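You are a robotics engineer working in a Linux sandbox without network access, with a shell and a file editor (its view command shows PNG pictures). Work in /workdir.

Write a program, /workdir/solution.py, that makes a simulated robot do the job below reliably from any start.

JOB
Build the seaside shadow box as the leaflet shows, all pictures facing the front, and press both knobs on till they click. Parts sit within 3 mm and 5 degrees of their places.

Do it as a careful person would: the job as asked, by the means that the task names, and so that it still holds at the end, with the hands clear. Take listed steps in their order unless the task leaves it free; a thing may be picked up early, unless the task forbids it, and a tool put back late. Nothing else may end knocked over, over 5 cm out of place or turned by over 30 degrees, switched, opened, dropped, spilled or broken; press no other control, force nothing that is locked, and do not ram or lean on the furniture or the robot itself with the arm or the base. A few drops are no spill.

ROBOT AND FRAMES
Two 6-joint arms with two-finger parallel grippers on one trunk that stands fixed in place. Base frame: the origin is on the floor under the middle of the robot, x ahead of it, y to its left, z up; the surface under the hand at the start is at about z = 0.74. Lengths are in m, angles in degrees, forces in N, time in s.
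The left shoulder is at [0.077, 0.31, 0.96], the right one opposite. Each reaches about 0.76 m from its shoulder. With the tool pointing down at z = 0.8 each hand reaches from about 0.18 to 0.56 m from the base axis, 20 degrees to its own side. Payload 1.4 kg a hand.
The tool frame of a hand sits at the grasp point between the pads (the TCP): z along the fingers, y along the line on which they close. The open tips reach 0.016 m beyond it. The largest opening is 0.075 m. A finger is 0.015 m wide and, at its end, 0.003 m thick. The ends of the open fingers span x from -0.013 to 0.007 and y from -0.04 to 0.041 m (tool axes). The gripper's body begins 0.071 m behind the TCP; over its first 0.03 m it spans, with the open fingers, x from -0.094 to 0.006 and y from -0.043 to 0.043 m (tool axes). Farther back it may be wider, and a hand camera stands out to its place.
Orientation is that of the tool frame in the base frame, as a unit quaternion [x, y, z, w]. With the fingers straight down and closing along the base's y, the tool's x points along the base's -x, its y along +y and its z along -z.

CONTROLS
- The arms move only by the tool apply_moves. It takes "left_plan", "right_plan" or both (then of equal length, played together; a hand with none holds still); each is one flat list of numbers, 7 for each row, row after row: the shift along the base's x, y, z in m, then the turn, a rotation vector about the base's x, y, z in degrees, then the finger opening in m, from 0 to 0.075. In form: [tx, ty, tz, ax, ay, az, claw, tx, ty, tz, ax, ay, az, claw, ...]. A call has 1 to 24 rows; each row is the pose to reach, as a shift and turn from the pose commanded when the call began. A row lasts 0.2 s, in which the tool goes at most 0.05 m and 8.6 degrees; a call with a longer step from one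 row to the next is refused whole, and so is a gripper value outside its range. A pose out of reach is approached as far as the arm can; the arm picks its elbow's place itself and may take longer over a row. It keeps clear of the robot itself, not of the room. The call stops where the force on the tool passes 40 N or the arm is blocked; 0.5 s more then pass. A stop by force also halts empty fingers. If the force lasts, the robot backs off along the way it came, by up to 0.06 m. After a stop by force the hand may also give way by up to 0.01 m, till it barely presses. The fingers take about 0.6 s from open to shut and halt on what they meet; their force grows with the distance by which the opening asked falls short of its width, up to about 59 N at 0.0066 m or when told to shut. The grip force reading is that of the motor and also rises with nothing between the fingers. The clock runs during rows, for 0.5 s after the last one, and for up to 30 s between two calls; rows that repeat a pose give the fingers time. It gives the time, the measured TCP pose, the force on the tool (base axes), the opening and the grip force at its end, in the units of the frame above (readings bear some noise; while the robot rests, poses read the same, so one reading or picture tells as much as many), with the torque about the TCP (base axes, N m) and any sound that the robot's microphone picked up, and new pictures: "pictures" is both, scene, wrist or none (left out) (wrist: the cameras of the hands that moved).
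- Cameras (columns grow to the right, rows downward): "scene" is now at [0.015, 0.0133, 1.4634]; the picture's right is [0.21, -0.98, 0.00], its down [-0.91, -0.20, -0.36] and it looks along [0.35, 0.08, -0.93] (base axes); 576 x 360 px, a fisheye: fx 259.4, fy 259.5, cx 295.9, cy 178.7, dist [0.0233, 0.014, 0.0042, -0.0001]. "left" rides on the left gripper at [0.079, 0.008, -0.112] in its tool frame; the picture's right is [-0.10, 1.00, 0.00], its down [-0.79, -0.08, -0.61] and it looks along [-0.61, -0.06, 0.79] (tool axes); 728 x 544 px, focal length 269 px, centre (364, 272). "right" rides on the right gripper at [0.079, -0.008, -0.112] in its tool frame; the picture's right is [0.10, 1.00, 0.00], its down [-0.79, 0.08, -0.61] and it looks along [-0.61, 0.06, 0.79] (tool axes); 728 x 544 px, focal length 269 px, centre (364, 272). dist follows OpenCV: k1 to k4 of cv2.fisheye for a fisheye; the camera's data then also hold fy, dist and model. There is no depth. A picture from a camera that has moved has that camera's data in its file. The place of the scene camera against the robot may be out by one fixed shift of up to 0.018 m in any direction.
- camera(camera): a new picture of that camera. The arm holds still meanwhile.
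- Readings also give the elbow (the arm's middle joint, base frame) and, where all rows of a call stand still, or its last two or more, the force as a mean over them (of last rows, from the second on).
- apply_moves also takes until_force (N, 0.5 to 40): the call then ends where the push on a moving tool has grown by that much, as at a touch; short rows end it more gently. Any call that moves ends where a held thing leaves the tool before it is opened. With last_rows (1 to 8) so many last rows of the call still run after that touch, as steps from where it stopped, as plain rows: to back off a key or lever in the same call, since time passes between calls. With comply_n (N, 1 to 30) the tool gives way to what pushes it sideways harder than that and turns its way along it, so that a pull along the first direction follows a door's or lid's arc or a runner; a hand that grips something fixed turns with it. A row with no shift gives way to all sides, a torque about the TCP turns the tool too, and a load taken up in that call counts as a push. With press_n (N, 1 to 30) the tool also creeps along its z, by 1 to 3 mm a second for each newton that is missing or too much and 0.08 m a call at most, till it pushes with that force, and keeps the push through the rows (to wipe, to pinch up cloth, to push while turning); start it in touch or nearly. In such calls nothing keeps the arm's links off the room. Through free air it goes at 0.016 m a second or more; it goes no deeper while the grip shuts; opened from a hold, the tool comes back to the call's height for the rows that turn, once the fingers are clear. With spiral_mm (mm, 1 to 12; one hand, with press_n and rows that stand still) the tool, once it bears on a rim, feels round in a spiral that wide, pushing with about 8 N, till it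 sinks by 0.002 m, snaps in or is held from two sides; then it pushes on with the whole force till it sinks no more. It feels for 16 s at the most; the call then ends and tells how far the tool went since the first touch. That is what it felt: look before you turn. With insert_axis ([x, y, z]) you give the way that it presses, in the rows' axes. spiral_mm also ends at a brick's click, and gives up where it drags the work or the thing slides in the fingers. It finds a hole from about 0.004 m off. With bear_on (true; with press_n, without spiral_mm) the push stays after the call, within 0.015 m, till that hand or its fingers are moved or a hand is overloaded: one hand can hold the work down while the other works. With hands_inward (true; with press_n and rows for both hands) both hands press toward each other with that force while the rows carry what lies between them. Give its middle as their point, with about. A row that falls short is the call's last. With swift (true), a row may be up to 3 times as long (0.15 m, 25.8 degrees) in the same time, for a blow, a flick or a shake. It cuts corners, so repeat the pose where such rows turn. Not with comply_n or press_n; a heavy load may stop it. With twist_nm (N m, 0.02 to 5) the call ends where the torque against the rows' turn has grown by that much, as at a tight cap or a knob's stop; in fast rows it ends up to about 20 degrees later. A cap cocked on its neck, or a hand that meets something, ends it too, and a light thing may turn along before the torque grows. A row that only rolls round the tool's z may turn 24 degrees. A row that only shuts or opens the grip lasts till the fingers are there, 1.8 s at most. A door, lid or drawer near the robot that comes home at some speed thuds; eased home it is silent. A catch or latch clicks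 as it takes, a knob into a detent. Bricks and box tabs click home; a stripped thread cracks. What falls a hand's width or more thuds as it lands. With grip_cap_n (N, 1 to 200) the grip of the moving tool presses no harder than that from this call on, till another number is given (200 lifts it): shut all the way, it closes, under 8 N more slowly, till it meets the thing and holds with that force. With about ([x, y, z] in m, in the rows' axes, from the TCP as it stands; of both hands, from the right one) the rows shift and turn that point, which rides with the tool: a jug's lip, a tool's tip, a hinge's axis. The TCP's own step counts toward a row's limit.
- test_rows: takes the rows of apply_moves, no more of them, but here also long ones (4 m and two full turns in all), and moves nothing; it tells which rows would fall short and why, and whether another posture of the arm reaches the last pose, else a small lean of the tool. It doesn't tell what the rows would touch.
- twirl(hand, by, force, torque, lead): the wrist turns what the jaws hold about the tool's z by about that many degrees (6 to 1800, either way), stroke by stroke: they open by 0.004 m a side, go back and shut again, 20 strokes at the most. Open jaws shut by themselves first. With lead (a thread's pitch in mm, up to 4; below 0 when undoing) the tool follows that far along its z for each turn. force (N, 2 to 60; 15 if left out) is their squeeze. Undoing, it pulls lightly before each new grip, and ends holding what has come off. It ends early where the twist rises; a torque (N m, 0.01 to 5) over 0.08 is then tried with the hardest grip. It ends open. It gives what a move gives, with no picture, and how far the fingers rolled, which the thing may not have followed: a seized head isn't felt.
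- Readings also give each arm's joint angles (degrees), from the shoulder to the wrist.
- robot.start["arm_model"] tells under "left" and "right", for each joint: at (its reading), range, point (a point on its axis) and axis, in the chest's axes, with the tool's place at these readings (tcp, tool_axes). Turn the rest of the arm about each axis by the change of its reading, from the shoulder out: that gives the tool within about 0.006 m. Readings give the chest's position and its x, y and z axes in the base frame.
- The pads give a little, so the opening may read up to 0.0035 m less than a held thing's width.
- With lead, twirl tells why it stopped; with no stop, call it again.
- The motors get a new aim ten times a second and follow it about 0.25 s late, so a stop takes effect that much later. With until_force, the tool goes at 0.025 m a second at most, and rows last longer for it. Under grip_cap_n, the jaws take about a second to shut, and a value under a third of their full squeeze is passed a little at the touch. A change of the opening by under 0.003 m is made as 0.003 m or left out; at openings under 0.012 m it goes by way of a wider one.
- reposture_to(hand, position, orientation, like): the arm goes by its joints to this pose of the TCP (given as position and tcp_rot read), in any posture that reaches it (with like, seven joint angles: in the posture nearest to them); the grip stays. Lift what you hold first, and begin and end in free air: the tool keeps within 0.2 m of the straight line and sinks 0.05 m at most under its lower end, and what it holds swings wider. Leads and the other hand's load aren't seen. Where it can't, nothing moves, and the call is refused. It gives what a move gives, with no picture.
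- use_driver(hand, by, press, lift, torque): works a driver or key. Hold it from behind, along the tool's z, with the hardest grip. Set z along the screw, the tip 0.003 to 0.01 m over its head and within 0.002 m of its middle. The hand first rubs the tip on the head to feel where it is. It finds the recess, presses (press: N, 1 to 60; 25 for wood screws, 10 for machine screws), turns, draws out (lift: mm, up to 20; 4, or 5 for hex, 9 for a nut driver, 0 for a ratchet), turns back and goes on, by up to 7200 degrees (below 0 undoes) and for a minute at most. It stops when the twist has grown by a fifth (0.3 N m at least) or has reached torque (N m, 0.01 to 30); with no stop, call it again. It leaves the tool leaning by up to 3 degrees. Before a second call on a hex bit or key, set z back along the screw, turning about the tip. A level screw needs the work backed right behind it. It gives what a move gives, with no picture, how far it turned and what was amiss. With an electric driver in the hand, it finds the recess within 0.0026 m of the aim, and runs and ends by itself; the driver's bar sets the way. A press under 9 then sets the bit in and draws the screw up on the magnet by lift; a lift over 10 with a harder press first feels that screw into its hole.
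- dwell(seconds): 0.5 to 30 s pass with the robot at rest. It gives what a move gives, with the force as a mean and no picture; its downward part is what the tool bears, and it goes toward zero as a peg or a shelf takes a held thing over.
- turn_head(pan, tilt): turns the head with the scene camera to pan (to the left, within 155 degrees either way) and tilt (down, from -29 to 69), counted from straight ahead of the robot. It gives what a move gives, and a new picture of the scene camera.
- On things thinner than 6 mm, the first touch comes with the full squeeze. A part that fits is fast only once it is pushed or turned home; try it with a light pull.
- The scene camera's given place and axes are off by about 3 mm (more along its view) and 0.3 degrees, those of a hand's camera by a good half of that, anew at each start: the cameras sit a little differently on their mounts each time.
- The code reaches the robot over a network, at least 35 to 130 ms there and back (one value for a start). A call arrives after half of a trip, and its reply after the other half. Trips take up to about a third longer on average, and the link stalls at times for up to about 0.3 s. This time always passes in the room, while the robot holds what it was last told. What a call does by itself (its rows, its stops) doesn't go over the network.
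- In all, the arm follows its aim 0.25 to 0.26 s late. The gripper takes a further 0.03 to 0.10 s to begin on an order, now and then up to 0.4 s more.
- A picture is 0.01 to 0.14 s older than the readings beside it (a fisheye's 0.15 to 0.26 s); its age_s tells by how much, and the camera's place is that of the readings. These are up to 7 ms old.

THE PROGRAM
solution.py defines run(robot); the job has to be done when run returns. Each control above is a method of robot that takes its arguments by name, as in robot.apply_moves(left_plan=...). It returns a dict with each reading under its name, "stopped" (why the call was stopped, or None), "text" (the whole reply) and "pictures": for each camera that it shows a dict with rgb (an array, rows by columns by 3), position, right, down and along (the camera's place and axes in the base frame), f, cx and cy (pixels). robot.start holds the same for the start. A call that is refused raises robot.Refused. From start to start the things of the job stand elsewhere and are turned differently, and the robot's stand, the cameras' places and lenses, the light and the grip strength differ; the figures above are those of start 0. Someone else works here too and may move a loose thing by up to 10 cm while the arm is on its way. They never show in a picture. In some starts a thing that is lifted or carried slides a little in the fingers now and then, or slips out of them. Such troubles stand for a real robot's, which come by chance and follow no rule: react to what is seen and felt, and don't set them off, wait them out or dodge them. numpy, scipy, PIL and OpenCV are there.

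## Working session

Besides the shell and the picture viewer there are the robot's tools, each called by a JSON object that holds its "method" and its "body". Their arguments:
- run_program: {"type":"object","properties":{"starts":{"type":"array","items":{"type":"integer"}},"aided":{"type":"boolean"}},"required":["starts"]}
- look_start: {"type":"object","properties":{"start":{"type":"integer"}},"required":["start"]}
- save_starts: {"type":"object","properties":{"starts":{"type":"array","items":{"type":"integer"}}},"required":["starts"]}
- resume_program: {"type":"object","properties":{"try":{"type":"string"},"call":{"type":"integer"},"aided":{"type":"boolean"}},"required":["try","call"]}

Start 0 reads:
time: 0.0
left_position: [0.2691, 0.452, 1.0143]
left_tcp_rot: [-0.001, 1.0, 0.006, 0.0]
left_contact_force: [-0.1, -0.7, -0.1]
left_wrist_torque: [0.0, -0.03, -0.02]
left_width: 0.075
left_grip_force: 0.1
left_joint angles: [-30.7, 5.1, 0.0, 91.4, 83.1, 90.5, -30.6]
left_elbow: [0.0981, 0.322, 1.2229]
right_position: [0.2844, -0.1711, 1.0145]
right_tcp_rot: [0.0, 1.0, 0.001, -0.006]
right_contact_force: [-0.5, 0.4, 0.0]
right_wrist_torque: [0.02, -0.03, 0.01]
right_width: 0.075
right_grip_force: 0.1
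right_joint angles: [25.4, 6.5, 0.0, 90.0, 84.0, 89.6, 25.4]
right_elbow: [0.1049, -0.279, 1.2221]
chest position: [0.0, -0.0002, 0.9601]
chest axes: [[1.0, 0.0, 0.0], [0.0, 1.0, 0.0], [0.0, 0.0, 1.0]]
head pan, tilt: [12.3, 68.8]
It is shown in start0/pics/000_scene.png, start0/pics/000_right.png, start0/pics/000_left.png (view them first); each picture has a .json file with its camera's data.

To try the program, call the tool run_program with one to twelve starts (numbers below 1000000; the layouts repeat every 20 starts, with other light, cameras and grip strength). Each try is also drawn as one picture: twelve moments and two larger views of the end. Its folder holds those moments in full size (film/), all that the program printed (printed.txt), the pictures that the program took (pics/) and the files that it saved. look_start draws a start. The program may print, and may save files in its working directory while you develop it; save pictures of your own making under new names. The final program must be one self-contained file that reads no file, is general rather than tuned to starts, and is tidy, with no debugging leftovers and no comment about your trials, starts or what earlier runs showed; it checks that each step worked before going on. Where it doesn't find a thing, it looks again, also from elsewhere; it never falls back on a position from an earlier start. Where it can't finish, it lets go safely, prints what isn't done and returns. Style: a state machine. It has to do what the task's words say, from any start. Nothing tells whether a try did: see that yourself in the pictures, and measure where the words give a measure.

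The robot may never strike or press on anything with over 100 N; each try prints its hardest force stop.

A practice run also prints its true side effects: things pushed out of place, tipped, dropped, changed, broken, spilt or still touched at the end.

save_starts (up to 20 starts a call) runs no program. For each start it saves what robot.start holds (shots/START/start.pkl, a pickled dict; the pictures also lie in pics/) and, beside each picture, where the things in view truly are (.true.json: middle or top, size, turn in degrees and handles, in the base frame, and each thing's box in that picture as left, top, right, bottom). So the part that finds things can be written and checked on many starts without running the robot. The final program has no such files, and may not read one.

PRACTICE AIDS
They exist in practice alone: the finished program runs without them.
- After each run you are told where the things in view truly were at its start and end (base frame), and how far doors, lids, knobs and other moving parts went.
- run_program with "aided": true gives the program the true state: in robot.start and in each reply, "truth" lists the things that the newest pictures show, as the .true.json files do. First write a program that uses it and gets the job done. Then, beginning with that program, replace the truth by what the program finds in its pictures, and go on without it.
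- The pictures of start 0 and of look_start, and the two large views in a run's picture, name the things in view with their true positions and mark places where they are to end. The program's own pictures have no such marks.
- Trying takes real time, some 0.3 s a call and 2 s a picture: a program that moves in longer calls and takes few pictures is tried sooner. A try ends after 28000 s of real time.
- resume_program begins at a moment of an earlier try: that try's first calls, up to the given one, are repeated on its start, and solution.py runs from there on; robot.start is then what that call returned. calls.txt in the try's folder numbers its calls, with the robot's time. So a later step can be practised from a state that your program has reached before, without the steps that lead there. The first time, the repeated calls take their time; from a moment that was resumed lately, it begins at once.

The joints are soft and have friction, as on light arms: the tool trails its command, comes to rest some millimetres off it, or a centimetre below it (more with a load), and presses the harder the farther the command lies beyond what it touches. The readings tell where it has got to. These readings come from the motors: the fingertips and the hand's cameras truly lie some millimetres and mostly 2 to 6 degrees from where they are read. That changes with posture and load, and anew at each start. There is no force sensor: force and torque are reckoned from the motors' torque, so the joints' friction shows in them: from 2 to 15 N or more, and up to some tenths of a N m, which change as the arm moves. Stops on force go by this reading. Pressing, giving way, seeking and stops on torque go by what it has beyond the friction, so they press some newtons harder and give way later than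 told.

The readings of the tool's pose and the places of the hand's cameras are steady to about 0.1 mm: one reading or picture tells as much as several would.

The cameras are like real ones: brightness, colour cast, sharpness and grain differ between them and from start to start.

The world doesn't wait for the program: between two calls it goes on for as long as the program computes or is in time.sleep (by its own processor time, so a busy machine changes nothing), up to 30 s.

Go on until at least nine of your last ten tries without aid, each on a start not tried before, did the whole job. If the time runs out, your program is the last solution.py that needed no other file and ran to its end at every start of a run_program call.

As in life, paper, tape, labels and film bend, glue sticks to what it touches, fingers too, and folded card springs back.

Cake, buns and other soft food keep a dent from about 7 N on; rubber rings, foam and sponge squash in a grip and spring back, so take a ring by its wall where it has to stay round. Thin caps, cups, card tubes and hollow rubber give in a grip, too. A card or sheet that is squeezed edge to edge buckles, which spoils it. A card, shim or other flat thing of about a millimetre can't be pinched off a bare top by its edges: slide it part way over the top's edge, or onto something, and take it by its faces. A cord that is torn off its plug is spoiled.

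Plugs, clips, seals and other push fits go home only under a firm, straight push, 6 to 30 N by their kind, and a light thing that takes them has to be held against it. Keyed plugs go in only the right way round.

```bash
cd /workdir; ls -laR . | head -50; cat start0/pics/*.json; nproc; free -g; python3 -c "import numpy, scipy, cv2, PIL; print(numpy.__version__, scipy.__version__, cv2.__version__, PIL.__version__)"; python3 --version
```

```text
.:
total 16
drwxr-xr-x  4 agent agent 4096 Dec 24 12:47 .
drwxr-xr-x 22 root  root  4096 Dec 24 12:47 ..
drwxr-xr-x  2 agent agent 4096 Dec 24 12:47 pics
drwxr-xr-x  3 agent agent 4096 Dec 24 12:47 start0

./pics:
total 8
drwxr-xr-x 2 agent agent 4096 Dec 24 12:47 .
drwxr-xr-x 4 agent agent 4096 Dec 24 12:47 ..

./start0:
total 12
drwxr-xr-x 3 agent agent 4096 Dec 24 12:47 .
drwxr-xr-x 4 agent agent 4096 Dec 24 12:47 ..
drwxr-xr-x 2 agent agent 4096 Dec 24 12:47 pics

./start0/pics:
total 1460
drwxr-xr-x 2 agent agent   4096 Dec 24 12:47 .
drwxr-xr-x 3 agent agent   4096 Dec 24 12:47 ..
-rw-r--r-- 1 agent agent    198 Jan  1  1970 000_left.json
-rw-r--r-- 1 agent agent 541230 Jan  1  1970 000_left.png
-rw-r--r-- 1 agent agent    198 Jan  1  1970 000_right.json
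-rw-r--r-- 1 agent agent 606797 Jan  1  1970 000_right.png
-rw-r--r-- 1 agent agent    269 Jan  1  1970 000_scene.json
-rw-r--r-- 1 agent agent 316216 Jan  1  1970 000_scene.png
{"position": [0.1894, 0.4578, 1.1268], "right": [0.0972, 0.9952, 0.0117], "down": [0.7862, -0.084, 0.6122], "along": [0.6103, -0.0503, -0.7906], "f": 269.3, "cx": 364.0, "cy": 272.0, "age_s": 0.022}{"position": [0.2072, -0.1797, 1.1277], "right": [-0.0962, 0.9953, 0.0033], "down": [0.7938, 0.0747, 0.6036], "along": [0.6005, 0.0607, -0.7973], "f": 269.3, "cx": 364.0, "cy": 272.0, "age_s": 0.02}{"position": [0.015, 0.0133, 1.4634], "right": [0.2124, -0.9772, 0.0], "down": [-0.9108, -0.198, -0.3624], "along": [0.3541, 0.077, -0.932], "f": 259.4, "cx": 295.9, "cy": 178.7, "fy": 259.5, "dist": [0.0233, 0.014, 0.0042, -0.0001], "model": "fisheye", "age_s": 0.152}2
               total        used        free      shared  buff/cache   available
Mem:               3           0           3           0           0           3
Swap:              0           0           0
2.3.5 1.16.1 4.12.0 12.3.0
Python 3.13.15
```

View /workdir/start0/pics/000_scene.png

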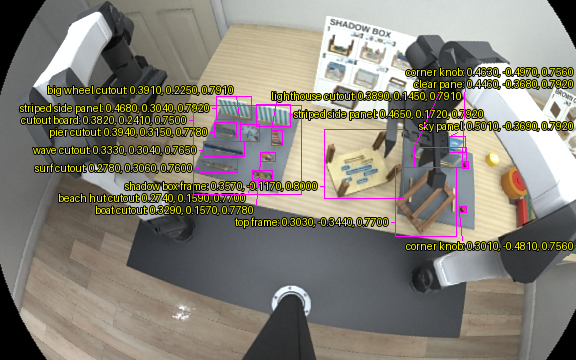

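View /workdir/start0/pics/000_right.png

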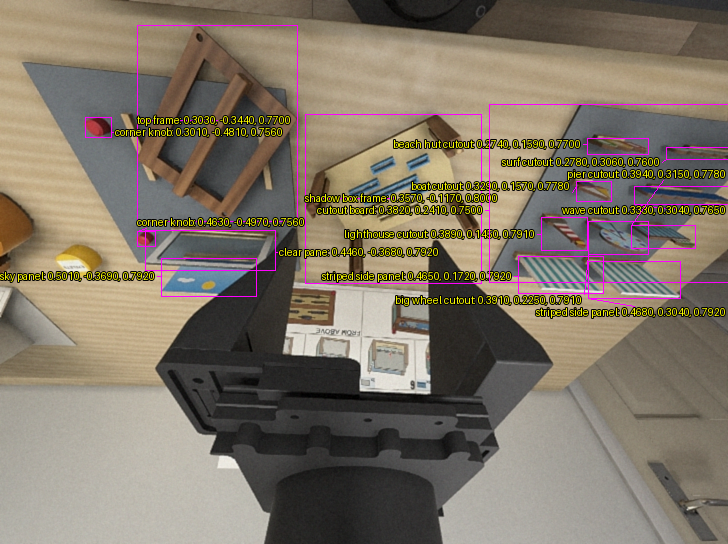

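View /workdir/start0/pics/000_left.png

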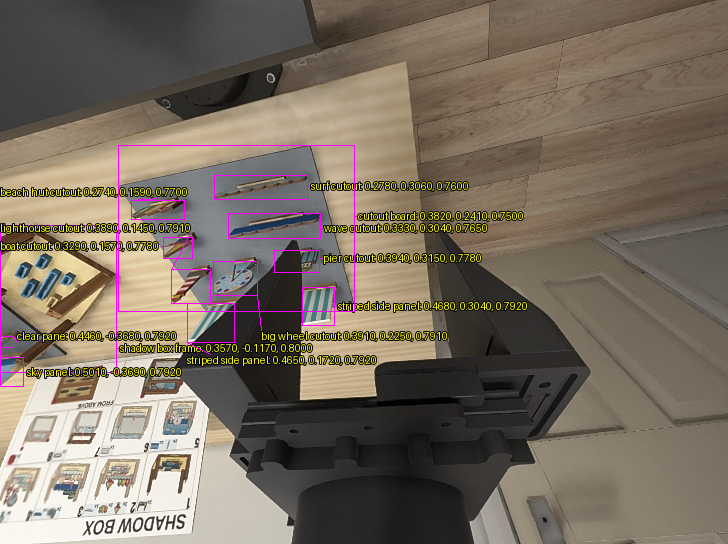

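{"method": "save_starts", "body": {"starts": [0,1,2,3,4,5,6,7,8,9,10,11,12,13,14,15,16,17,18,19]}}

```text
shots/0: start.pkl, pics/000_scene.true.json, pics/000_right.true.json, pics/000_left.true.json
shots/1: start.pkl, pics/000_scene.true.json, pics/000_right.true.json, pics/000_left.true.json
shots/2: start.pkl, pics/000_scene.true.json, pics/000_right.true.json, pics/000_left.true.json
shots/3: start.pkl, pics/000_scene.true.json, pics/000_right.true.json, pics/000_left.true.json
shots/4: start.pkl, pics/000_scene.true.json, pics/000_right.true.json, pics/000_left.true.json
shots/5: start.pkl, pics/000_scene.true.json, pics/000_right.true.json, pics/000_left.true.json
shots/6: start.pkl, pics/000_scene.true.json, pics/000_right.true.json, pics/000_left.true.json
shots/7: start.pkl, pics/000_scene.true.json, pics/000_right.true.json, pics/000_left.true.json
shots/8: start.pkl, pics/000_scene.true.json, pics/000_right.true.json, pics/000_left.true.json
shots/9: start.pkl, pics/000_scene.true.json, pics/000_right.true.json, pics/000_left.true.json
shots/10: start.pkl, pics/000_scene.true.json, pics/000_right.true.json, pics/000_left.true.json
shots/11: start.pkl, pics/000_scene.true.json, pics/000_right.true.json, pics/000_left.true.json
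shots/12: start.pkl, pics/000_scene.true.json, pics/000_right.true.json, pics/000_left.true.json
shots/13: start.pkl, pics/000_scene.true.json, pics/000_right.true.json, pics/000_left.true.json
shots/14: start.pkl, pics/000_scene.true.json, pics/000_right.true.json, pics/000_left.true.json
shots/15: start.pkl, pics/000_scene.true.json, pics/000_right.true.json, pics/000_left.true.json
shots/16: start.pkl, pics/000_scene.true.json, pics/000_right.true.json, pics/000_left.true.json
shots/17: start.pkl, pics/000_scene.true.json, pics/000_right.true.json, pics/000_left.true.json
shots/18: start.pkl, pics/000_scene.true.json, pics/000_right.true.json, pics/000_left.true.json
shots/19: start.pkl, pics/000_scene.true.json, pics/000_right.true.json, pics/000_left.true.json
```

{"method": "look_start", "body": {"start": 1}}

```text
time: 0.0
left_position: [0.2822, 0.435, 1.0111]
left_tcp_rot: [-0.002, 1.0, 0.006, -0.001]
left_contact_force: [0.3, -0.5, 0.2]
left_wrist_torque: [0.04, 0.0, 0.0]
left_width: 0.075
left_grip_force: 0.1
left_joint angles: [-26.6, 5.9, 0.0, 91.3, 82.6, 90.7, -26.3]
left_elbow: [0.102, 0.321, 1.2231]
right_position: [0.2872, -0.1702, 1.0179]
right_tcp_rot: [0.001, 1.0, 0.004, 0.002]
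right_contact_force: [0.4, -0.6, -0.6]
right_wrist_torque: [0.0, 0.02, 0.0]
right_width: 0.075
right_grip_force: 0.1
right_joint angles: [25.3, 6.4, 0.0, 89.2, 84.0, 89.6, 25.4]
right_elbow: [0.1051, -0.279, 1.2219]
chest position: [-0.0002, -0.0001, 0.96]
chest axes: [[1.0, 0.0, 0.0], [0.0, 1.0, 0.0], [0.0, 0.0, 1.0]]
head pan, tilt: [-32.0, 54.0]
pictures: runs/002_start1/pics/000_scene.png, runs/002_start1/pics/000_right.png, runs/002_start1/pics/000_left.png
```

```bash
cd /workdir; ls shots/0 shots/0/pics; cat shots/0/pics/000_scene.true.json; echo; python3 -c "
import pickle
d=pickle.load(open('shots/0/start.pkl','rb'))
for k,v in d.items():
    if k=='pictures':
        for c,p in v.items(): print(c,{a:(b if a!='rgb' else b.shape) for a,b in p.items()})
    else: print(k,':',v)
"
```

```text
shots/0:
pics
start.pkl

shots/0/pics:
000_left.json
000_left.png
000_left.true.json
000_right.json
000_right.png
000_right.true.json
000_scene.json
000_scene.png
000_scene.true.json
{"time_s": 0.0, "things": [{"name": "shadow box frame", "centre": [0.357, -0.117, 0.8], "size": [0.176, 0.124, 0.12], "yaw": 119.0, "tilt": 0, "foot_top_z": [0.74, 0.859], "box": [324, 129, 403, 198]}, {"name": "surf cutout", "centre": [0.278, 0.306, 0.76], "size": [0.128, 0.004, 0.025], "yaw": -92.0, "tilt": 0, "foot_top_z": [0.747, 0.772], "box": [199, 159, 237, 172]}, {"name": "beach hut cutout", "centre": [0.274, 0.159, 0.77], "size": [0.06, 0.004, 0.045], "yaw": -92.0, "tilt": 0, "foot_top_z": [0.747, 0.792], "box": [252, 170, 272, 180]}, {"name": "boat cutout", "centre": [0.329, 0.157, 0.778], "size": [0.044, 0.004, 0.062], "yaw": -92.0, "tilt": 0, "foot_top_z": [0.747, 0.809], "box": [260, 152, 275, 161]}, {"name": "wave cutout", "centre": [0.333, 0.304, 0.765], "size": [0.132, 0.004, 0.036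], "yaw": -92.0, "tilt": 0, "foot_top_z": [0.747, 0.783], "box": [203, 141, 244, 156]}, {"name": "pier cutout", "centre": [0.394, 0.315, 0.778], "size": [0.068, 0.004, 0.061], "yaw": -92.0, "tilt": 0, "foot_top_z": [0.747, 0.808], "box": [214, 122, 236, 137]}, {"name": "lighthouse cutout", "centre": [0.389, 0.145, 0.791], "size": [0.036, 0.004, 0.087], "yaw": -92.0, "tilt": 0, "foot_top_z": [0.747, 0.834], "box": [271, 130, 282, 145]}, {"name": "big wheel cutout", "centre": [0.391, 0.225, 0.791], "size": [0.058, 0.004, 0.087], "yaw": -92.0, "tilt": 0, "foot_top_z": [0.747, 0.834], "box": [240, 124, 259, 141]}, {"name": "striped side panel", "centre": [0.468, 0.304, 0.792], "size": [0.1, 0.004, 0.09], "yaw": -92.0, "tilt": 0, "foot_top_z": [0.747, 0.837], "box": [216, 96, 251, 119]}, {"name": "striped side panel", "centre": [0.465, 0.172, 0.792], "size": [0.1, 0.004, 0.09], "yaw": -92.0, "tilt": 0, "foot_top_z": [0.747, 0.837], "box": [256, 104, 290, 126]}, {"name": "sky panel", "centre": [0.501, -0.369, 0.792], "size": [0.152, 0.004, 0.09], "yaw": -91.0, "tilt": 0, "foot_top_z": [0.747, 0.837], "box": [449, 136, 465, 152]}, {"name": "clear pane", "centre": [0.446, -0.368, 0.792], "size": [0.152, 0.004, 0.09], "yaw": -91.0, "tilt": 0, "foot_top_z": [0.747, 0.837], "box": [414, 147, 466, 167]}, {"name": "top frame", "centre": [0.303, -0.344, 0.77], "size": [0.176, 0.124, 0.028], "yaw": 141.0, "tilt": 8, "foot_top_z": [0.742, 0.797], "box": [395, 167, 456, 236]}, {"name": "corner knob", "centre": [0.301, -0.481, 0.756], "size": [0.018, 0.018, 0.017], "yaw": 65.0, "tilt": 0, "foot_top_z": [0.747, 0.764], "box": [459, 206, 466, 212]}, {"name": "corner knob", "centre": [0.463, -0.497, 0.756], "size": [0.018, 0.018, 0.017], "yaw": 167.0, "tilt": 0, "foot_top_z": [0.747, 0.764],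 "box": [462, 161, 468, 168]}, {"name": "cutout board", "centre": [0.382, 0.241, 0.75], "size": [0.28, 0.28, 0.02], "yaw": -92.0, "tilt": 0, "foot_top_z": [0.74, 0.759], "box": [193, 105, 301, 194]}]}
stopped : None
text : time: 0.0
left_position: [0.2691, 0.452, 1.0143]
left_tcp_rot: [-0.001, 1.0, 0.006, 0.0]
left_contact_force: [-0.1, -0.7, -0.1]
left_wrist_torque: [0.0, -0.03, -0.02]
left_width: 0.075
left_grip_force: 0.1
left_joint angles: [-30.7, 5.1, 0.0, 91.4, 83.1, 90.5, -30.6]
left_elbow: [0.0981, 0.322, 1.2229]
right_position: [0.2844, -0.1711, 1.0145]
right_tcp_rot: [0.0, 1.0, 0.001, -0.006]
right_contact_force: [-0.5, 0.4, 0.0]
right_wrist_torque: [0.02, -0.03, 0.01]
right_width: 0.075
right_grip_force: 0.1
right_joint angles: [25.4, 6.5, 0.0, 90.0, 84.0, 89.6, 25.4]
right_elbow: [0.1049, -0.279, 1.2221]
chest position: [0.0, -0.0002, 0.9601]
chest axes: [[1.0, 0.0, 0.0], [0.0, 1.0, 0.0], [0.0, 0.0, 1.0]]
head pan, tilt: [12.3, 68.8]
time : 0.0
left_position : [0.2691, 0.452, 1.0143]
left_tcp_rot : [-0.001, 1.0, 0.006, 0.0]
left_contact_force : [-0.1, -0.7, -0.1]
left_wrist_torque : [0.0, -0.03, -0.02]
left_width : 0.075
left_grip_force : 0.1
left_joint angles : [-30.7, 5.1, 0.0, 91.4, 83.1, 90.5, -30.6]
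left_elbow : [0.0981, 0.322, 1.2229]
right_position : [0.2844, -0.1711, 1.0145]
right_tcp_rot : [0.0, 1.0, 0.001, -0.006]
right_contact_force : [-0.5, 0.4, 0.0]
right_wrist_torque : [0.02, -0.03, 0.01]
right_width : 0.075
right_grip_force : 0.1
right_joint angles : [25.4, 6.5, 0.0, 90.0, 84.0, 89.6, 25.4]
right_elbow : [0.1049, -0.279, 1.2221]
chest position : [0.0, -0.0002, 0.9601]
chest axes : [[1.0, 0.0, 0.0], [0.0, 1.0, 0.0], [0.0, 0.0, 1.0]]
head pan, tilt : [12.3, 68.8]
scene {'position': array([0.015 , 0.0133, 1.4634]), 'right': array([ 0.2124, -0.9772,  0.    ]), 'down': array([-0.9108, -0.198 , -0.3624]), 'along': array([ 0.3541,  0.077 , -0.932 ]), 'f': 259.4, 'cx': 295.9, 'cy': 178.7, 'fy': 259.5, 'dist': array([ 0.0233,  0.014 ,  0.0042, -0.0001]), 'model': 'fisheye', 'age_s': 0.152, 'rgb': (360, 576, 3)}
right {'position': array([ 0.2072, -0.1797,  1.1277]), 'right': array([-0.0962,  0.9953,  0.0033]), 'down': array([0.7938, 0.0747, 0.6036]), 'along': array([ 0.6005,  0.0607, -0.7973]), 'f': 269.3, 'cx': 364.0, 'cy': 272.0, 'age_s': 0.02, 'rgb': (544, 728, 3)}
left {'position': array([0.1894, 0.4578, 1.1268]), 'right': array([0.0972, 0.9952, 0.0117]), 'down': array([ 0.7862, -0.084 ,  0.6122]), 'along': array([ 0.6103, -0.0503, -0.7906]), 'f': 269.3, 'cx': 364.0, 'cy': 272.0, 'age_s': 0.022, 'rgb': (544, 728, 3)}
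arm_model : {'left': {'at': [-30.65, 5.14, 0.0, 91.42, 83.08, 90.54, -30.57], 'range': [[-148.0, 173.0], [-88.0, 118.0], [0.0, 0.0], [2.0, 175.0], [-88.0, 88.0], [2.0, 178.0], [-118.0, 118.0]], 'point': [[0.06, 0.3, -0.0409], [0.0772, 0.3102, 0.0], [0.0772, 0.3102, 0.0], [0.0976, 0.3222, 0.2629], [0.3129, 0.4498, 0.2946], [0.3472, 0.4702, 0.2208], [0.3133, 0.4505, 0.1853]], 'axis': [[0.0, 0.0, -1.0], [-0.5098, 0.8603, 0.0], [0.0, 0.0, 0.0], [-0.5098, 0.8603, 0.0], [-0.5098, 0.8603, 0.0], [0.8603, 0.5098, 0.0064], [-0.0006, -0.0114, 0.9999]], 'slides': [False, False, False, False, False, False, False], 'tcp': [0.2693, 0.4519, 0.0543], 'tool_axes': [[-1.0, -0.0013, -0.0007], [-0.0014, 0.9999, 0.0114], [0.0006, 0.0114, -0.9999]]}, 'right': {'at': [25.42, 6.49, 0.0, 90.04, 84.02, 89.6, 25.42], 'range': [[-148.0, 173.0], [-88.0, 118.0], [0.0, 0.0], [2.0, 175.0], [-88.0, 88.0], [2.0, 178.0], [-118.0, 118.0]], 'point': [[0.06, -0.3, -0.0409], [0.0781, -0.2914, 0.0], [0.0781, -0.2914, 0.0], [0.105, -0.2786, 0.2623], [0.331, -0.1712, 0.294], [0.366, -0.1545, 0.2197], [0.33, -0.1714, 0.1848]], 'axis': [[0.0, 0.0, 1.0], [-0.4292, 0.9032, 0.0], [0.0, 0.0, 0.0], [-0.4292, 0.9032, 0.0], [-0.4292, 0.9032, 0.0], [-0.9031, -0.4292, 0.0096], [-0.0117, 0.0022, -0.9999]], 'slides': [False, False, False, False, False, False, False], 'tcp': [0.2844, -0.1711, 0.0543], 'tool_axes': [[-0.9999, 0.0, 0.0117], [0.0, 1.0, 0.0022], [-0.0117, 0.0022, -0.9999]]}}
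```

View /workdir/runs/002_start1/pics/000_scene.png

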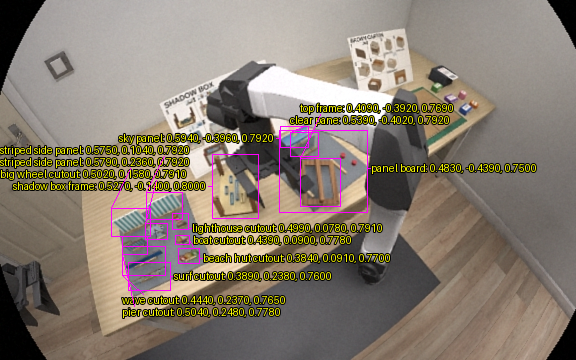

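View /workdir/runs/002_start1/pics/000_right.png

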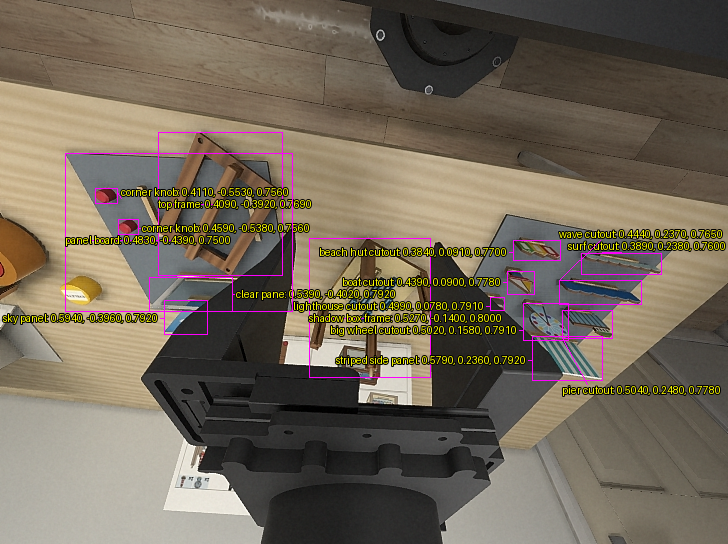

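```bash
cd /workdir; cat > tab.py <<'E'
import json,glob,pickle
for s in range(20):
    th={}
    for c in ('scene','right','left'):
        for t in json.load(open(f'shots/{s}/pics/000_{c}.true.json'))['things']:
            th[(t['name'],tuple(t['centre']))]=t
    d=pickle.load(open(f'shots/{s}/start.pkl','rb'))
    print('==',s,d['head pan, tilt'],d['left_position'],d['right_position'])
    for k,t in sorted(th.items()):
        print('   %-20s'%t['name'],t['centre'],t['size'],t['yaw'],t['tilt'],t['foot_top_z'],{a:b for a,b in t.items() if a not in('name','centre','size','yaw','tilt','foot_top_z','box')} or '')
E
python3 tab.py > tab.txt; grep -E "==|shadow|board|top frame|knob" tab.txt
```

```text
== 0 [12.3, 68.8] [0.2691, 0.452, 1.0143] [0.2844, -0.1711, 1.0145]
   corner knob          [0.301, -0.481, 0.756] [0.018, 0.018, 0.017] 65.0 0 [0.747, 0.764] 
   corner knob          [0.463, -0.497, 0.756] [0.018, 0.018, 0.017] 167.0 0 [0.747, 0.764] 
   cutout board         [0.382, 0.241, 0.75] [0.28, 0.28, 0.02] -92.0 0 [0.74, 0.759] 
   shadow box frame     [0.357, -0.117, 0.8] [0.176, 0.124, 0.12] 119.0 0 [0.74, 0.859] 
   top frame            [0.303, -0.344, 0.77] [0.176, 0.124, 0.028] 141.0 8 [0.742, 0.797] 
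== 1 [-32.0, 54.0] [0.2822, 0.435, 1.0111] [0.2872, -0.1702, 1.0179]
   corner knob          [0.411, -0.553, 0.756] [0.018, 0.018, 0.017] -83.0 0 [0.747, 0.764] 
   corner knob          [0.459, -0.538, 0.756] [0.018, 0.018, 0.017] 110.0 0 [0.747, 0.764] 
   panel board          [0.483, -0.439, 0.75] [0.28, 0.28, 0.02] -83.0 0 [0.74, 0.759] 
   shadow box frame     [0.527, -0.14, 0.8] [0.176, 0.124, 0.12] -23.0 0 [0.74, 0.859] 
   top frame            [0.409, -0.392, 0.769] [0.176, 0.124, 0.028] -29.0 6 [0.745, 0.794] 
== 2 [6.2, 54.2] [0.3077, 0.1344, 0.971] [0.332, -0.2128, 0.9953]
   corner knob          [0.309, -0.524, 0.756] [0.018, 0.018, 0.017] -21.0 0 [0.747, 0.764] 
   corner knob          [0.417, -0.527, 0.756] [0.018, 0.018, 0.017] -94.0 0 [0.747, 0.764] 
   cutout board         [0.338, 0.188, 0.75] [0.28, 0.28, 0.02] -88.0 0 [0.74, 0.759] 
   shadow box frame     [0.378, -0.082, 0.8] [0.176, 0.124, 0.12] -69.0 0 [0.74, 0.859] 
   top frame            [0.294, -0.301, 0.761] [0.176, 0.124, 0.028] -179.0 0 [0.747, 0.775] 
== 3 [-22.1, 40.7] [0.2818, 0.4345, 1.0164] [0.2402, -0.4922, 1.0148]
   corner knob          [0.297, -0.55, 0.756] [0.018, 0.018, 0.017] 101.0 0 [0.747, 0.764] 
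   corner knob          [0.349, -0.563, 0.756] [0.018, 0.018, 0.017] 125.0 0 [0.747, 0.764] 
   panel board          [0.358, -0.441, 0.75] [0.28, 0.28, 0.02] -92.0 0 [0.74, 0.759] 
   shadow box frame     [0.444, -0.122, 0.8] [0.176, 0.124, 0.12] -64.0 0 [0.74, 0.859] 
   top frame            [0.26, -0.4, 0.768] [0.176, 0.124, 0.028] -23.0 7 [0.741, 0.795] 
== 4 [11.8, 61.2] [0.2015, 0.5182, 0.9714] [0.2682, -0.0512, 1.0025]
   corner knob          [0.318, -0.333, 0.756] [0.018, 0.018, 0.017] -91.0 0 [0.747, 0.764] 
   corner knob          [0.383, -0.335, 0.756] [0.018, 0.018, 0.017] -91.0 0 [0.747, 0.764] 
   panel board          [0.405, -0.23, 0.75] [0.28, 0.28, 0.02] -91.0 0 [0.74, 0.759] 
   shadow box frame     [0.462, 0.087, 0.8] [0.176, 0.124, 0.12] -83.0 0 [0.74, 0.859] 
   top frame            [0.298, -0.136, 0.764] [0.176, 0.124, 0.028] -105.0 9 [0.74, 0.787] 
== 5 [-2.5, 68.8] [0.3033, 0.1361, 0.9712] [0.2514, -0.1034, 1.0171]
   corner knob          [0.305, -0.455, 0.756] [0.018, 0.018, 0.017] -33.0 0 [0.747, 0.764] 
   corner knob          [0.38, -0.431, 0.756] [0.018, 0.018, 0.017] -84.0 0 [0.747, 0.764] 
   cutout board         [0.383, 0.253, 0.75] [0.28, 0.28, 0.02] -91.0 0 [0.74, 0.759] 
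   shadow box frame     [0.423, -0.071, 0.8] [0.176, 0.124, 0.12] 174.0 0 [0.74, 0.859] 
   top frame            [0.251, -0.322, 0.763] [0.176, 0.124, 0.028] 96.0 8 [0.74, 0.787] 
== 6 [-32.5, 67.5] [0.2859, 0.4212, 0.9691] [0.3116, -0.2421, 0.971]
   corner knob          [0.395, -0.567, 0.756] [0.018, 0.018, 0.017] 34.0 0 [0.747, 0.764] 
   corner knob          [0.437, -0.558, 0.756] [0.018, 0.018, 0.017] 23.0 0 [0.747, 0.764] 
   panel board          [0.47, -0.439, 0.75] [0.28, 0.28, 0.02] -88.0 0 [0.74, 0.759] 
   shadow box frame     [0.512, -0.172, 0.8] [0.176, 0.124, 0.12] 33.0 0 [0.74, 0.859] 
   top frame            [0.38, -0.391, 0.766] [0.176, 0.124, 0.028] -177.0 4 [0.747, 0.785] 
== 7 [1.4, 55.2] [0.3043, 0.1315, 0.9709] [0.3161, -0.107, 0.9707]
   corner knob          [0.277, -0.491, 0.756] [0.018, 0.018, 0.017] -63.0 0 [0.747, 0.764] 
   corner knob          [0.315, -0.487, 0.756] [0.018, 0.018, 0.017] -83.0 0 [0.747, 0.764] 
   cutout board         [0.341, 0.257, 0.75] [0.28, 0.28, 0.02] -87.0 0 [0.74, 0.759] 
   shadow box frame     [0.385, -0.056, 0.8] [0.176, 0.124, 0.12] 139.0 0 [0.74, 0.859] 
   top frame            [0.238, -0.275, 0.761] [0.176, 0.124, 0.028] 172.0 0 [0.747, 0.775] 
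== 8 [18.1, 41.8] [0.2156, 0.5122, 0.9681] [0.2973, -0.4063, 0.9678]
   corner knob          [0.355, -0.356, 0.756] [0.018, 0.018, 0.017] -91.0 0 [0.747, 0.764] 
   corner knob          [0.515, -0.339, 0.756] [0.018, 0.018, 0.017] -171.0 0 [0.747, 0.764] 
   panel board          [0.442, -0.252, 0.75] [0.28, 0.28, 0.02] -91.0 0 [0.74, 0.759] 
   shadow box frame     [0.475, 0.075, 0.8] [0.176, 0.124, 0.12] -93.0 0 [0.74, 0.859] 
   top frame            [0.36, -0.192, 0.769] [0.176, 0.124, 0.028] 129.0 7 [0.742, 0.796] 
== 9 [7.9, 43.4] [0.228, 0.5036, 0.971] [0.3203, -0.0955, 0.9716]
   corner knob          [0.313, -0.416, 0.756] [0.018, 0.018, 0.017] 60.0 0 [0.747, 0.764] 
   corner knob          [0.48, -0.417, 0.756] [0.018, 0.018, 0.017] 9.0 0 [0.747, 0.764] 
   panel board          [0.422, -0.316, 0.75] [0.28, 0.28, 0.02] -92.0 0 [0.74, 0.759] 
   shadow box frame     [0.456, -0.013, 0.8] [0.176, 0.124, 0.12] -132.0 0 [0.74, 0.859] 
   top frame            [0.351, -0.221, 0.761] [0.176, 0.124, 0.028] -179.0 0 [0.747, 0.775] 
== 10 [-1.1, 68.8] [0.2718, 0.4529, 0.9686] [0.2538, -0.4743, 0.9679]
   corner knob          [0.379, -0.537, 0.756] [0.018, 0.018, 0.017] -88.0 0 [0.747, 0.764] 
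   corner knob          [0.489, -0.516, 0.756] [0.018, 0.018, 0.017] 39.0 0 [0.747, 0.764] 
   panel board          [0.461, -0.43, 0.75] [0.28, 0.28, 0.02] -88.0 0 [0.74, 0.759] 
   shadow box frame     [0.469, -0.1, 0.8] [0.176, 0.124, 0.12] 57.0 0 [0.74, 0.859] 
   top frame            [0.4, -0.326, 0.761] [0.176, 0.124, 0.028] 77.0 0 [0.747, 0.775] 
== 11 [-0.4, 68.8] [0.2535, 0.4743, 1.0196] [0.3015, -0.1437, 0.9711]
   corner knob          [0.383, -0.443, 0.756] [0.018, 0.018, 0.017] 168.0 0 [0.747, 0.764] 
   corner knob          [0.525, -0.453, 0.756] [0.018, 0.018, 0.017] 142.0 0 [0.747, 0.764] 
   panel board          [0.436, -0.349, 0.75] [0.28, 0.28, 0.02] -88.0 0 [0.74, 0.759] 
   shadow box frame     [0.479, -0.038, 0.8] [0.176, 0.124, 0.12] -143.0 0 [0.74, 0.859] 
   top frame            [0.368, -0.277, 0.767] [0.176, 0.124, 0.028] 148.0 5 [0.747, 0.786] 
== 12 [-8.9, 68.8] [0.234, 0.4976, 1.0003] [0.2869, -0.4298, 0.969]
   corner knob          [0.323, -0.437, 0.756] [0.018, 0.018, 0.017] -93.0 0 [0.747, 0.764] 
   corner knob          [0.372, -0.457, 0.756] [0.018, 0.018, 0.017] -25.0 0 [0.747, 0.764] 
   panel board          [0.414, -0.337, 0.75] [0.28, 0.28, 0.02] -93.0 0 [0.74, 0.759] 
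   shadow box frame     [0.496, -0.003, 0.8] [0.176, 0.124, 0.12] -161.0 0 [0.74, 0.859] 
   top frame            [0.316, -0.233, 0.765] [0.176, 0.124, 0.028] 9.0 5 [0.742, 0.787] 
== 13 [33.6, 68.8] [0.2097, 0.5153, 0.9703] [0.27, -0.0431, 0.9706]
   corner knob          [0.316, -0.322, 0.756] [0.018, 0.018, 0.017] -91.0 0 [0.747, 0.764] 
   corner knob          [0.41, -0.307, 0.756] [0.018, 0.018, 0.017] -78.0 0 [0.747, 0.764] 
   panel board          [0.402, -0.218, 0.75] [0.28, 0.28, 0.02] -91.0 0 [0.74, 0.759] 
   shadow box frame     [0.45, 0.073, 0.8] [0.176, 0.124, 0.12] -158.0 0 [0.74, 0.859] 
   top frame            [0.298, -0.149, 0.765] [0.176, 0.124, 0.028] 84.0 6 [0.744, 0.787] 
== 14 [-5.9, 45.0] [0.2828, 0.4401, 0.996] [0.2758, -0.1881, 1.027]
   corner knob          [0.444, -0.566, 0.756] [0.018, 0.018, 0.017] -177.0 0 [0.747, 0.764] 
   corner knob          [0.495, -0.546, 0.756] [0.018, 0.018, 0.017] 161.0 0 [0.747, 0.764] 
   cutout board         [0.429, 0.212, 0.75] [0.28, 0.28, 0.02] -92.0 0 [0.74, 0.759] 
   shadow box frame     [0.458, -0.132, 0.8] [0.176, 0.124, 0.12] 50.0 0 [0.74, 0.859] 
   top frame            [0.308, -0.432, 0.767] [0.176, 0.124, 0.028] 80.0 9 [0.74, 0.794] 
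== 15 [7.5, 63.2] [0.3015, 0.142, 1.0087] [0.2752, -0.4457, 0.9711]
   corner knob          [0.412, -0.416, 0.756] [0.018, 0.018, 0.017] -23.0 0 [0.747, 0.764] 
   corner knob          [0.566, -0.418, 0.756] [0.018, 0.018, 0.017] 48.0 0 [0.747, 0.764] 
   panel board          [0.49, -0.33, 0.75] [0.28, 0.28, 0.02] -90.0 0 [0.74, 0.759] 
   shadow box frame     [0.511, -0.025, 0.8] [0.176, 0.124, 0.12] -19.0 0 [0.74, 0.859] 
   top frame            [0.407, -0.244, 0.761] [0.176, 0.124, 0.028] -6.0 0 [0.747, 0.775] 
== 16 [12.8, 44.6] [0.2981, 0.1489, 1.0046] [0.2731, -0.4518, 0.9693]
   corner knob          [0.381, -0.448, 0.756] [0.018, 0.018, 0.017] 53.0 0 [0.747, 0.764] 
   corner knob          [0.425, -0.452, 0.756] [0.018, 0.018, 0.017] -111.0 0 [0.747, 0.764] 
   panel board          [0.415, -0.364, 0.75] [0.28, 0.28, 0.02] -93.0 0 [0.74, 0.759] 
   shadow box frame     [0.494, -0.031, 0.8] [0.176, 0.124, 0.12] -92.0 0 [0.74, 0.859] 
   top frame            [0.356, -0.332, 0.77] [0.176, 0.124, 0.028] -93.0 0 [0.756, 0.784] 
== 17 [-18.9, 50.9] [0.2699, 0.4505, 1.0038] [0.3353, -0.2073, 0.9708]
   corner knob          [0.451, -0.494, 0.756] [0.018, 0.018, 0.017] -152.0 0 [0.747, 0.764] 
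   corner knob          [0.521, -0.501, 0.756] [0.018, 0.018, 0.017] 177.0 0 [0.747, 0.764] 
   panel board          [0.415, -0.398, 0.75] [0.28, 0.28, 0.02] -85.0 0 [0.74, 0.759] 
   shadow box frame     [0.458, -0.071, 0.8] [0.176, 0.124, 0.12] -120.0 0 [0.74, 0.859] 
   top frame            [0.336, -0.359, 0.77] [0.176, 0.124, 0.028] -120.0 0 [0.756, 0.784] 
== 18 [7.2, 53.0] [0.2989, 0.1502, 0.9712] [0.2786, -0.4393, 0.9686]
   corner knob          [0.34, -0.473, 0.756] [0.018, 0.018, 0.017] 116.0 0 [0.747, 0.764] 
   corner knob          [0.41, -0.478, 0.756] [0.018, 0.018, 0.017] 69.0 0 [0.747, 0.764] 
   panel board          [0.382, -0.368, 0.75] [0.28, 0.28, 0.02] -81.0 0 [0.74, 0.759] 
   shadow box frame     [0.37, -0.02, 0.8] [0.176, 0.124, 0.12] -5.0 0 [0.74, 0.859] 
   top frame            [0.282, -0.322, 0.767] [0.176, 0.124, 0.028] -167.0 5 [0.747, 0.787] 
== 19 [-18.9, 68.8] [0.2218, 0.5062, 0.9696] [0.3193, -0.092, 0.9712]
   corner knob          [0.43, -0.354, 0.756] [0.018, 0.018, 0.017] 103.0 0 [0.747, 0.764] 
   corner knob          [0.52, -0.37, 0.756] [0.018, 0.018, 0.017] -56.0 0 [0.747, 0.764] 
   panel board          [0.459, -0.261, 0.75] [0.28, 0.28, 0.02] -92.0 0 [0.74, 0.759] 
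   shadow box frame     [0.584, 0.058, 0.8] [0.176, 0.124, 0.12] -89.0 0 [0.74, 0.859] 
   top frame            [0.384, -0.154, 0.761] [0.176, 0.124, 0.028] 173.0 4 [0.74, 0.782] 
```

```bash
cd /workdir; mkdir -p v; python3 -c "
import pickle,cv2,numpy as np
ims=[]
for s in range(20):
    d=pickle.load(open(f'shots/{s}/start.pkl','rb'))
    im=d['pictures']['scene']['rgb'].copy()
    cv2.putText(im,str(s),(10,30),0,1,(255,255,0),2)
    ims.append(im)
for k in range(2):
    g=np.vstack([np.hstack(ims[k*9+r*3:k*9+r*3+3]) for r in range(3)])
    cv2.imwrite(f'v/sc{k}.png',g[...,::-1])
"
```

```text
(no output)
```

View /workdir/v/sc0.png

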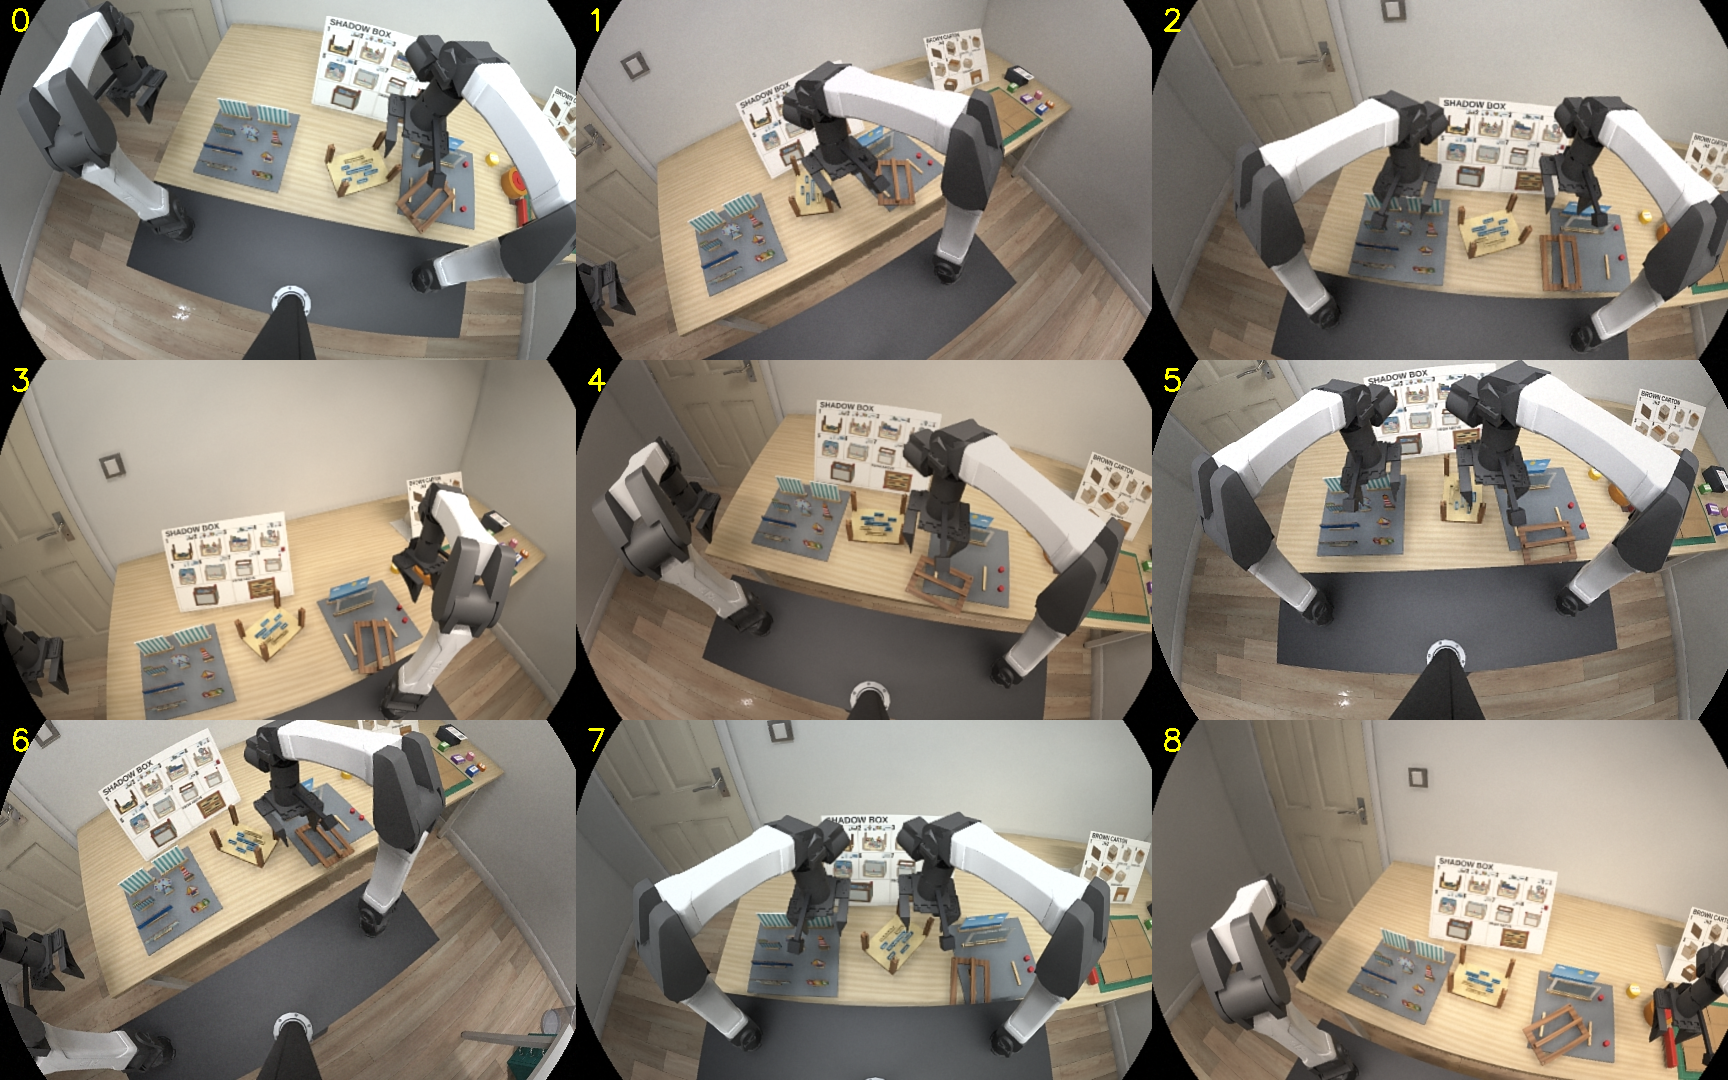

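```bash
cd /workdir; sed -n 1,60p tab.txt | cut -c1-120
```

```text
== 0 [12.3, 68.8] [0.2691, 0.452, 1.0143] [0.2844, -0.1711, 1.0145]
   beach hut cutout     [0.274, 0.159, 0.77] [0.06, 0.004, 0.045] -92.0 0 [0.747, 0.792] 
   big wheel cutout     [0.391, 0.225, 0.791] [0.058, 0.004, 0.087] -92.0 0 [0.747, 0.834] 
   boat cutout          [0.329, 0.157, 0.778] [0.044, 0.004, 0.062] -92.0 0 [0.747, 0.809] 
   clear pane           [0.446, -0.368, 0.792] [0.152, 0.004, 0.09] -91.0 0 [0.747, 0.837] 
   corner knob          [0.301, -0.481, 0.756] [0.018, 0.018, 0.017] 65.0 0 [0.747, 0.764] 
   corner knob          [0.463, -0.497, 0.756] [0.018, 0.018, 0.017] 167.0 0 [0.747, 0.764] 
   cutout board         [0.382, 0.241, 0.75] [0.28, 0.28, 0.02] -92.0 0 [0.74, 0.759] 
   lighthouse cutout    [0.389, 0.145, 0.791] [0.036, 0.004, 0.087] -92.0 0 [0.747, 0.834] 
   pier cutout          [0.394, 0.315, 0.778] [0.068, 0.004, 0.061] -92.0 0 [0.747, 0.808] 
   shadow box frame     [0.357, -0.117, 0.8] [0.176, 0.124, 0.12] 119.0 0 [0.74, 0.859] 
   sky panel            [0.501, -0.369, 0.792] [0.152, 0.004, 0.09] -91.0 0 [0.747, 0.837] 
   striped side panel   [0.465, 0.172, 0.792] [0.1, 0.004, 0.09] -92.0 0 [0.747, 0.837] 
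   striped side panel   [0.468, 0.304, 0.792] [0.1, 0.004, 0.09] -92.0 0 [0.747, 0.837] 
   surf cutout          [0.278, 0.306, 0.76] [0.128, 0.004, 0.025] -92.0 0 [0.747, 0.772] 
   top frame            [0.303, -0.344, 0.77] [0.176, 0.124, 0.028] 141.0 8 [0.742, 0.797] 
   wave cutout          [0.333, 0.304, 0.765] [0.132, 0.004, 0.036] -92.0 0 [0.747, 0.783] 
== 1 [-32.0, 54.0] [0.2822, 0.435, 1.0111] [0.2872, -0.1702, 1.0179]
   beach hut cutout     [0.384, 0.091, 0.77] [0.06, 0.004, 0.045] -92.0 0 [0.747, 0.792] 
   big wheel cutout     [0.502, 0.158, 0.791] [0.058, 0.004, 0.087] -92.0 0 [0.747, 0.834] 
   boat cutout          [0.439, 0.09, 0.778] [0.044, 0.004, 0.062] -92.0 0 [0.747, 0.809] 
   clear pane           [0.539, -0.402, 0.792] [0.152, 0.004, 0.09] -83.0 0 [0.747, 0.837] 
   corner knob          [0.411, -0.553, 0.756] [0.018, 0.018, 0.017] -83.0 0 [0.747, 0.764] 
   corner knob          [0.459, -0.538, 0.756] [0.018, 0.018, 0.017] 110.0 0 [0.747, 0.764] 
   lighthouse cutout    [0.499, 0.078, 0.791] [0.036, 0.004, 0.087] -92.0 0 [0.747, 0.834] 
   panel board          [0.483, -0.439, 0.75] [0.28, 0.28, 0.02] -83.0 0 [0.74, 0.759] 
   pier cutout          [0.504, 0.248, 0.778] [0.068, 0.004, 0.061] -92.0 0 [0.747, 0.808] 
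   shadow box frame     [0.527, -0.14, 0.8] [0.176, 0.124, 0.12] -23.0 0 [0.74, 0.859] 
   sky panel            [0.594, -0.396, 0.792] [0.152, 0.004, 0.09] -83.0 0 [0.747, 0.837] 
   striped side panel   [0.575, 0.104, 0.792] [0.1, 0.004, 0.09] -92.0 0 [0.747, 0.837] 
   striped side panel   [0.579, 0.236, 0.792] [0.1, 0.004, 0.09] -92.0 0 [0.747, 0.837] 
   surf cutout          [0.389, 0.238, 0.76] [0.128, 0.004, 0.025] -92.0 0 [0.747, 0.772] 
   top frame            [0.409, -0.392, 0.769] [0.176, 0.124, 0.028] -29.0 6 [0.745, 0.794] 
   wave cutout          [0.444, 0.237, 0.765] [0.132, 0.004, 0.036] -92.0 0 [0.747, 0.783] 
== 2 [6.2, 54.2] [0.3077, 0.1344, 0.971] [0.332, -0.2128, 0.9953]
   beach hut cutout     [0.236, 0.1, 0.77] [0.06, 0.004, 0.045] -88.0 0 [0.747, 0.792] 
   big wheel cutout     [0.349, 0.174, 0.791] [0.058, 0.004, 0.087] -88.0 0 [0.747, 0.834] 
   boat cutout          [0.291, 0.102, 0.778] [0.044, 0.004, 0.062] -88.0 0 [0.747, 0.809] 
   clear pane           [0.401, -0.39, 0.792] [0.152, 0.004, 0.09] -92.0 0 [0.747, 0.837] 
   corner knob          [0.309, -0.524, 0.756] [0.018, 0.018, 0.017] -21.0 0 [0.747, 0.764] 
   corner knob          [0.417, -0.527, 0.756] [0.018, 0.018, 0.017] -94.0 0 [0.747, 0.764] 
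   cutout board         [0.338, 0.188, 0.75] [0.28, 0.28, 0.02] -88.0 0 [0.74, 0.759] 
   lighthouse cutout    [0.351, 0.094, 0.791] [0.036, 0.004, 0.087] -88.0 0 [0.747, 0.834] 
   pier cutout          [0.346, 0.264, 0.778] [0.068, 0.004, 0.061] -88.0 0 [0.747, 0.808] 
   shadow box frame     [0.378, -0.082, 0.8] [0.176, 0.124, 0.12] -69.0 0 [0.74, 0.859] 
   sky panel            [0.456, -0.392, 0.792] [0.152, 0.004, 0.09] -92.0 0 [0.747, 0.837] 
   striped side panel   [0.421, 0.257, 0.792] [0.1, 0.004, 0.09] -88.0 0 [0.747, 0.837] 
   striped side panel   [0.425, 0.125, 0.792] [0.1, 0.004, 0.09] -88.0 0 [0.747, 0.837] 
   surf cutout          [0.231, 0.247, 0.76] [0.128, 0.004, 0.025] -88.0 0 [0.747, 0.772] 
   top frame            [0.294, -0.301, 0.761] [0.176, 0.124, 0.028] -179.0 0 [0.747, 0.775] 
   wave cutout          [0.286, 0.249, 0.765] [0.132, 0.004, 0.036] -88.0 0 [0.747, 0.783] 
== 3 [-22.1, 40.7] [0.2818, 0.4345, 1.0164] [0.2402, -0.4922, 1.0148]
   beach hut cutout     [0.295, 0.104, 0.77] [0.06, 0.004, 0.045] -89.0 0 [0.747, 0.792] 
   big wheel cutout     [0.409, 0.176, 0.791] [0.058, 0.004, 0.087] -89.0 0 [0.747, 0.834] 
   boat cutout          [0.35, 0.105, 0.778] [0.044, 0.004, 0.062] -89.0 0 [0.747, 0.809] 
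   clear pane           [0.419, -0.413, 0.792] [0.152, 0.004, 0.09] -92.0 0 [0.747, 0.837] 
   corner knob          [0.297, -0.55, 0.756] [0.018, 0.018, 0.017] 101.0 0 [0.747, 0.764] 
   corner knob          [0.349, -0.563, 0.756] [0.018, 0.018, 0.017] 125.0 0 [0.747, 0.764] 
   lighthouse cutout    [0.41, 0.096, 0.791] [0.036, 0.004, 0.087] -89.0 0 [0.747, 0.834] 
   panel board          [0.358, -0.441, 0.75] [0.28, 0.28, 0.02] -92.0 0 [0.74, 0.759] 
```

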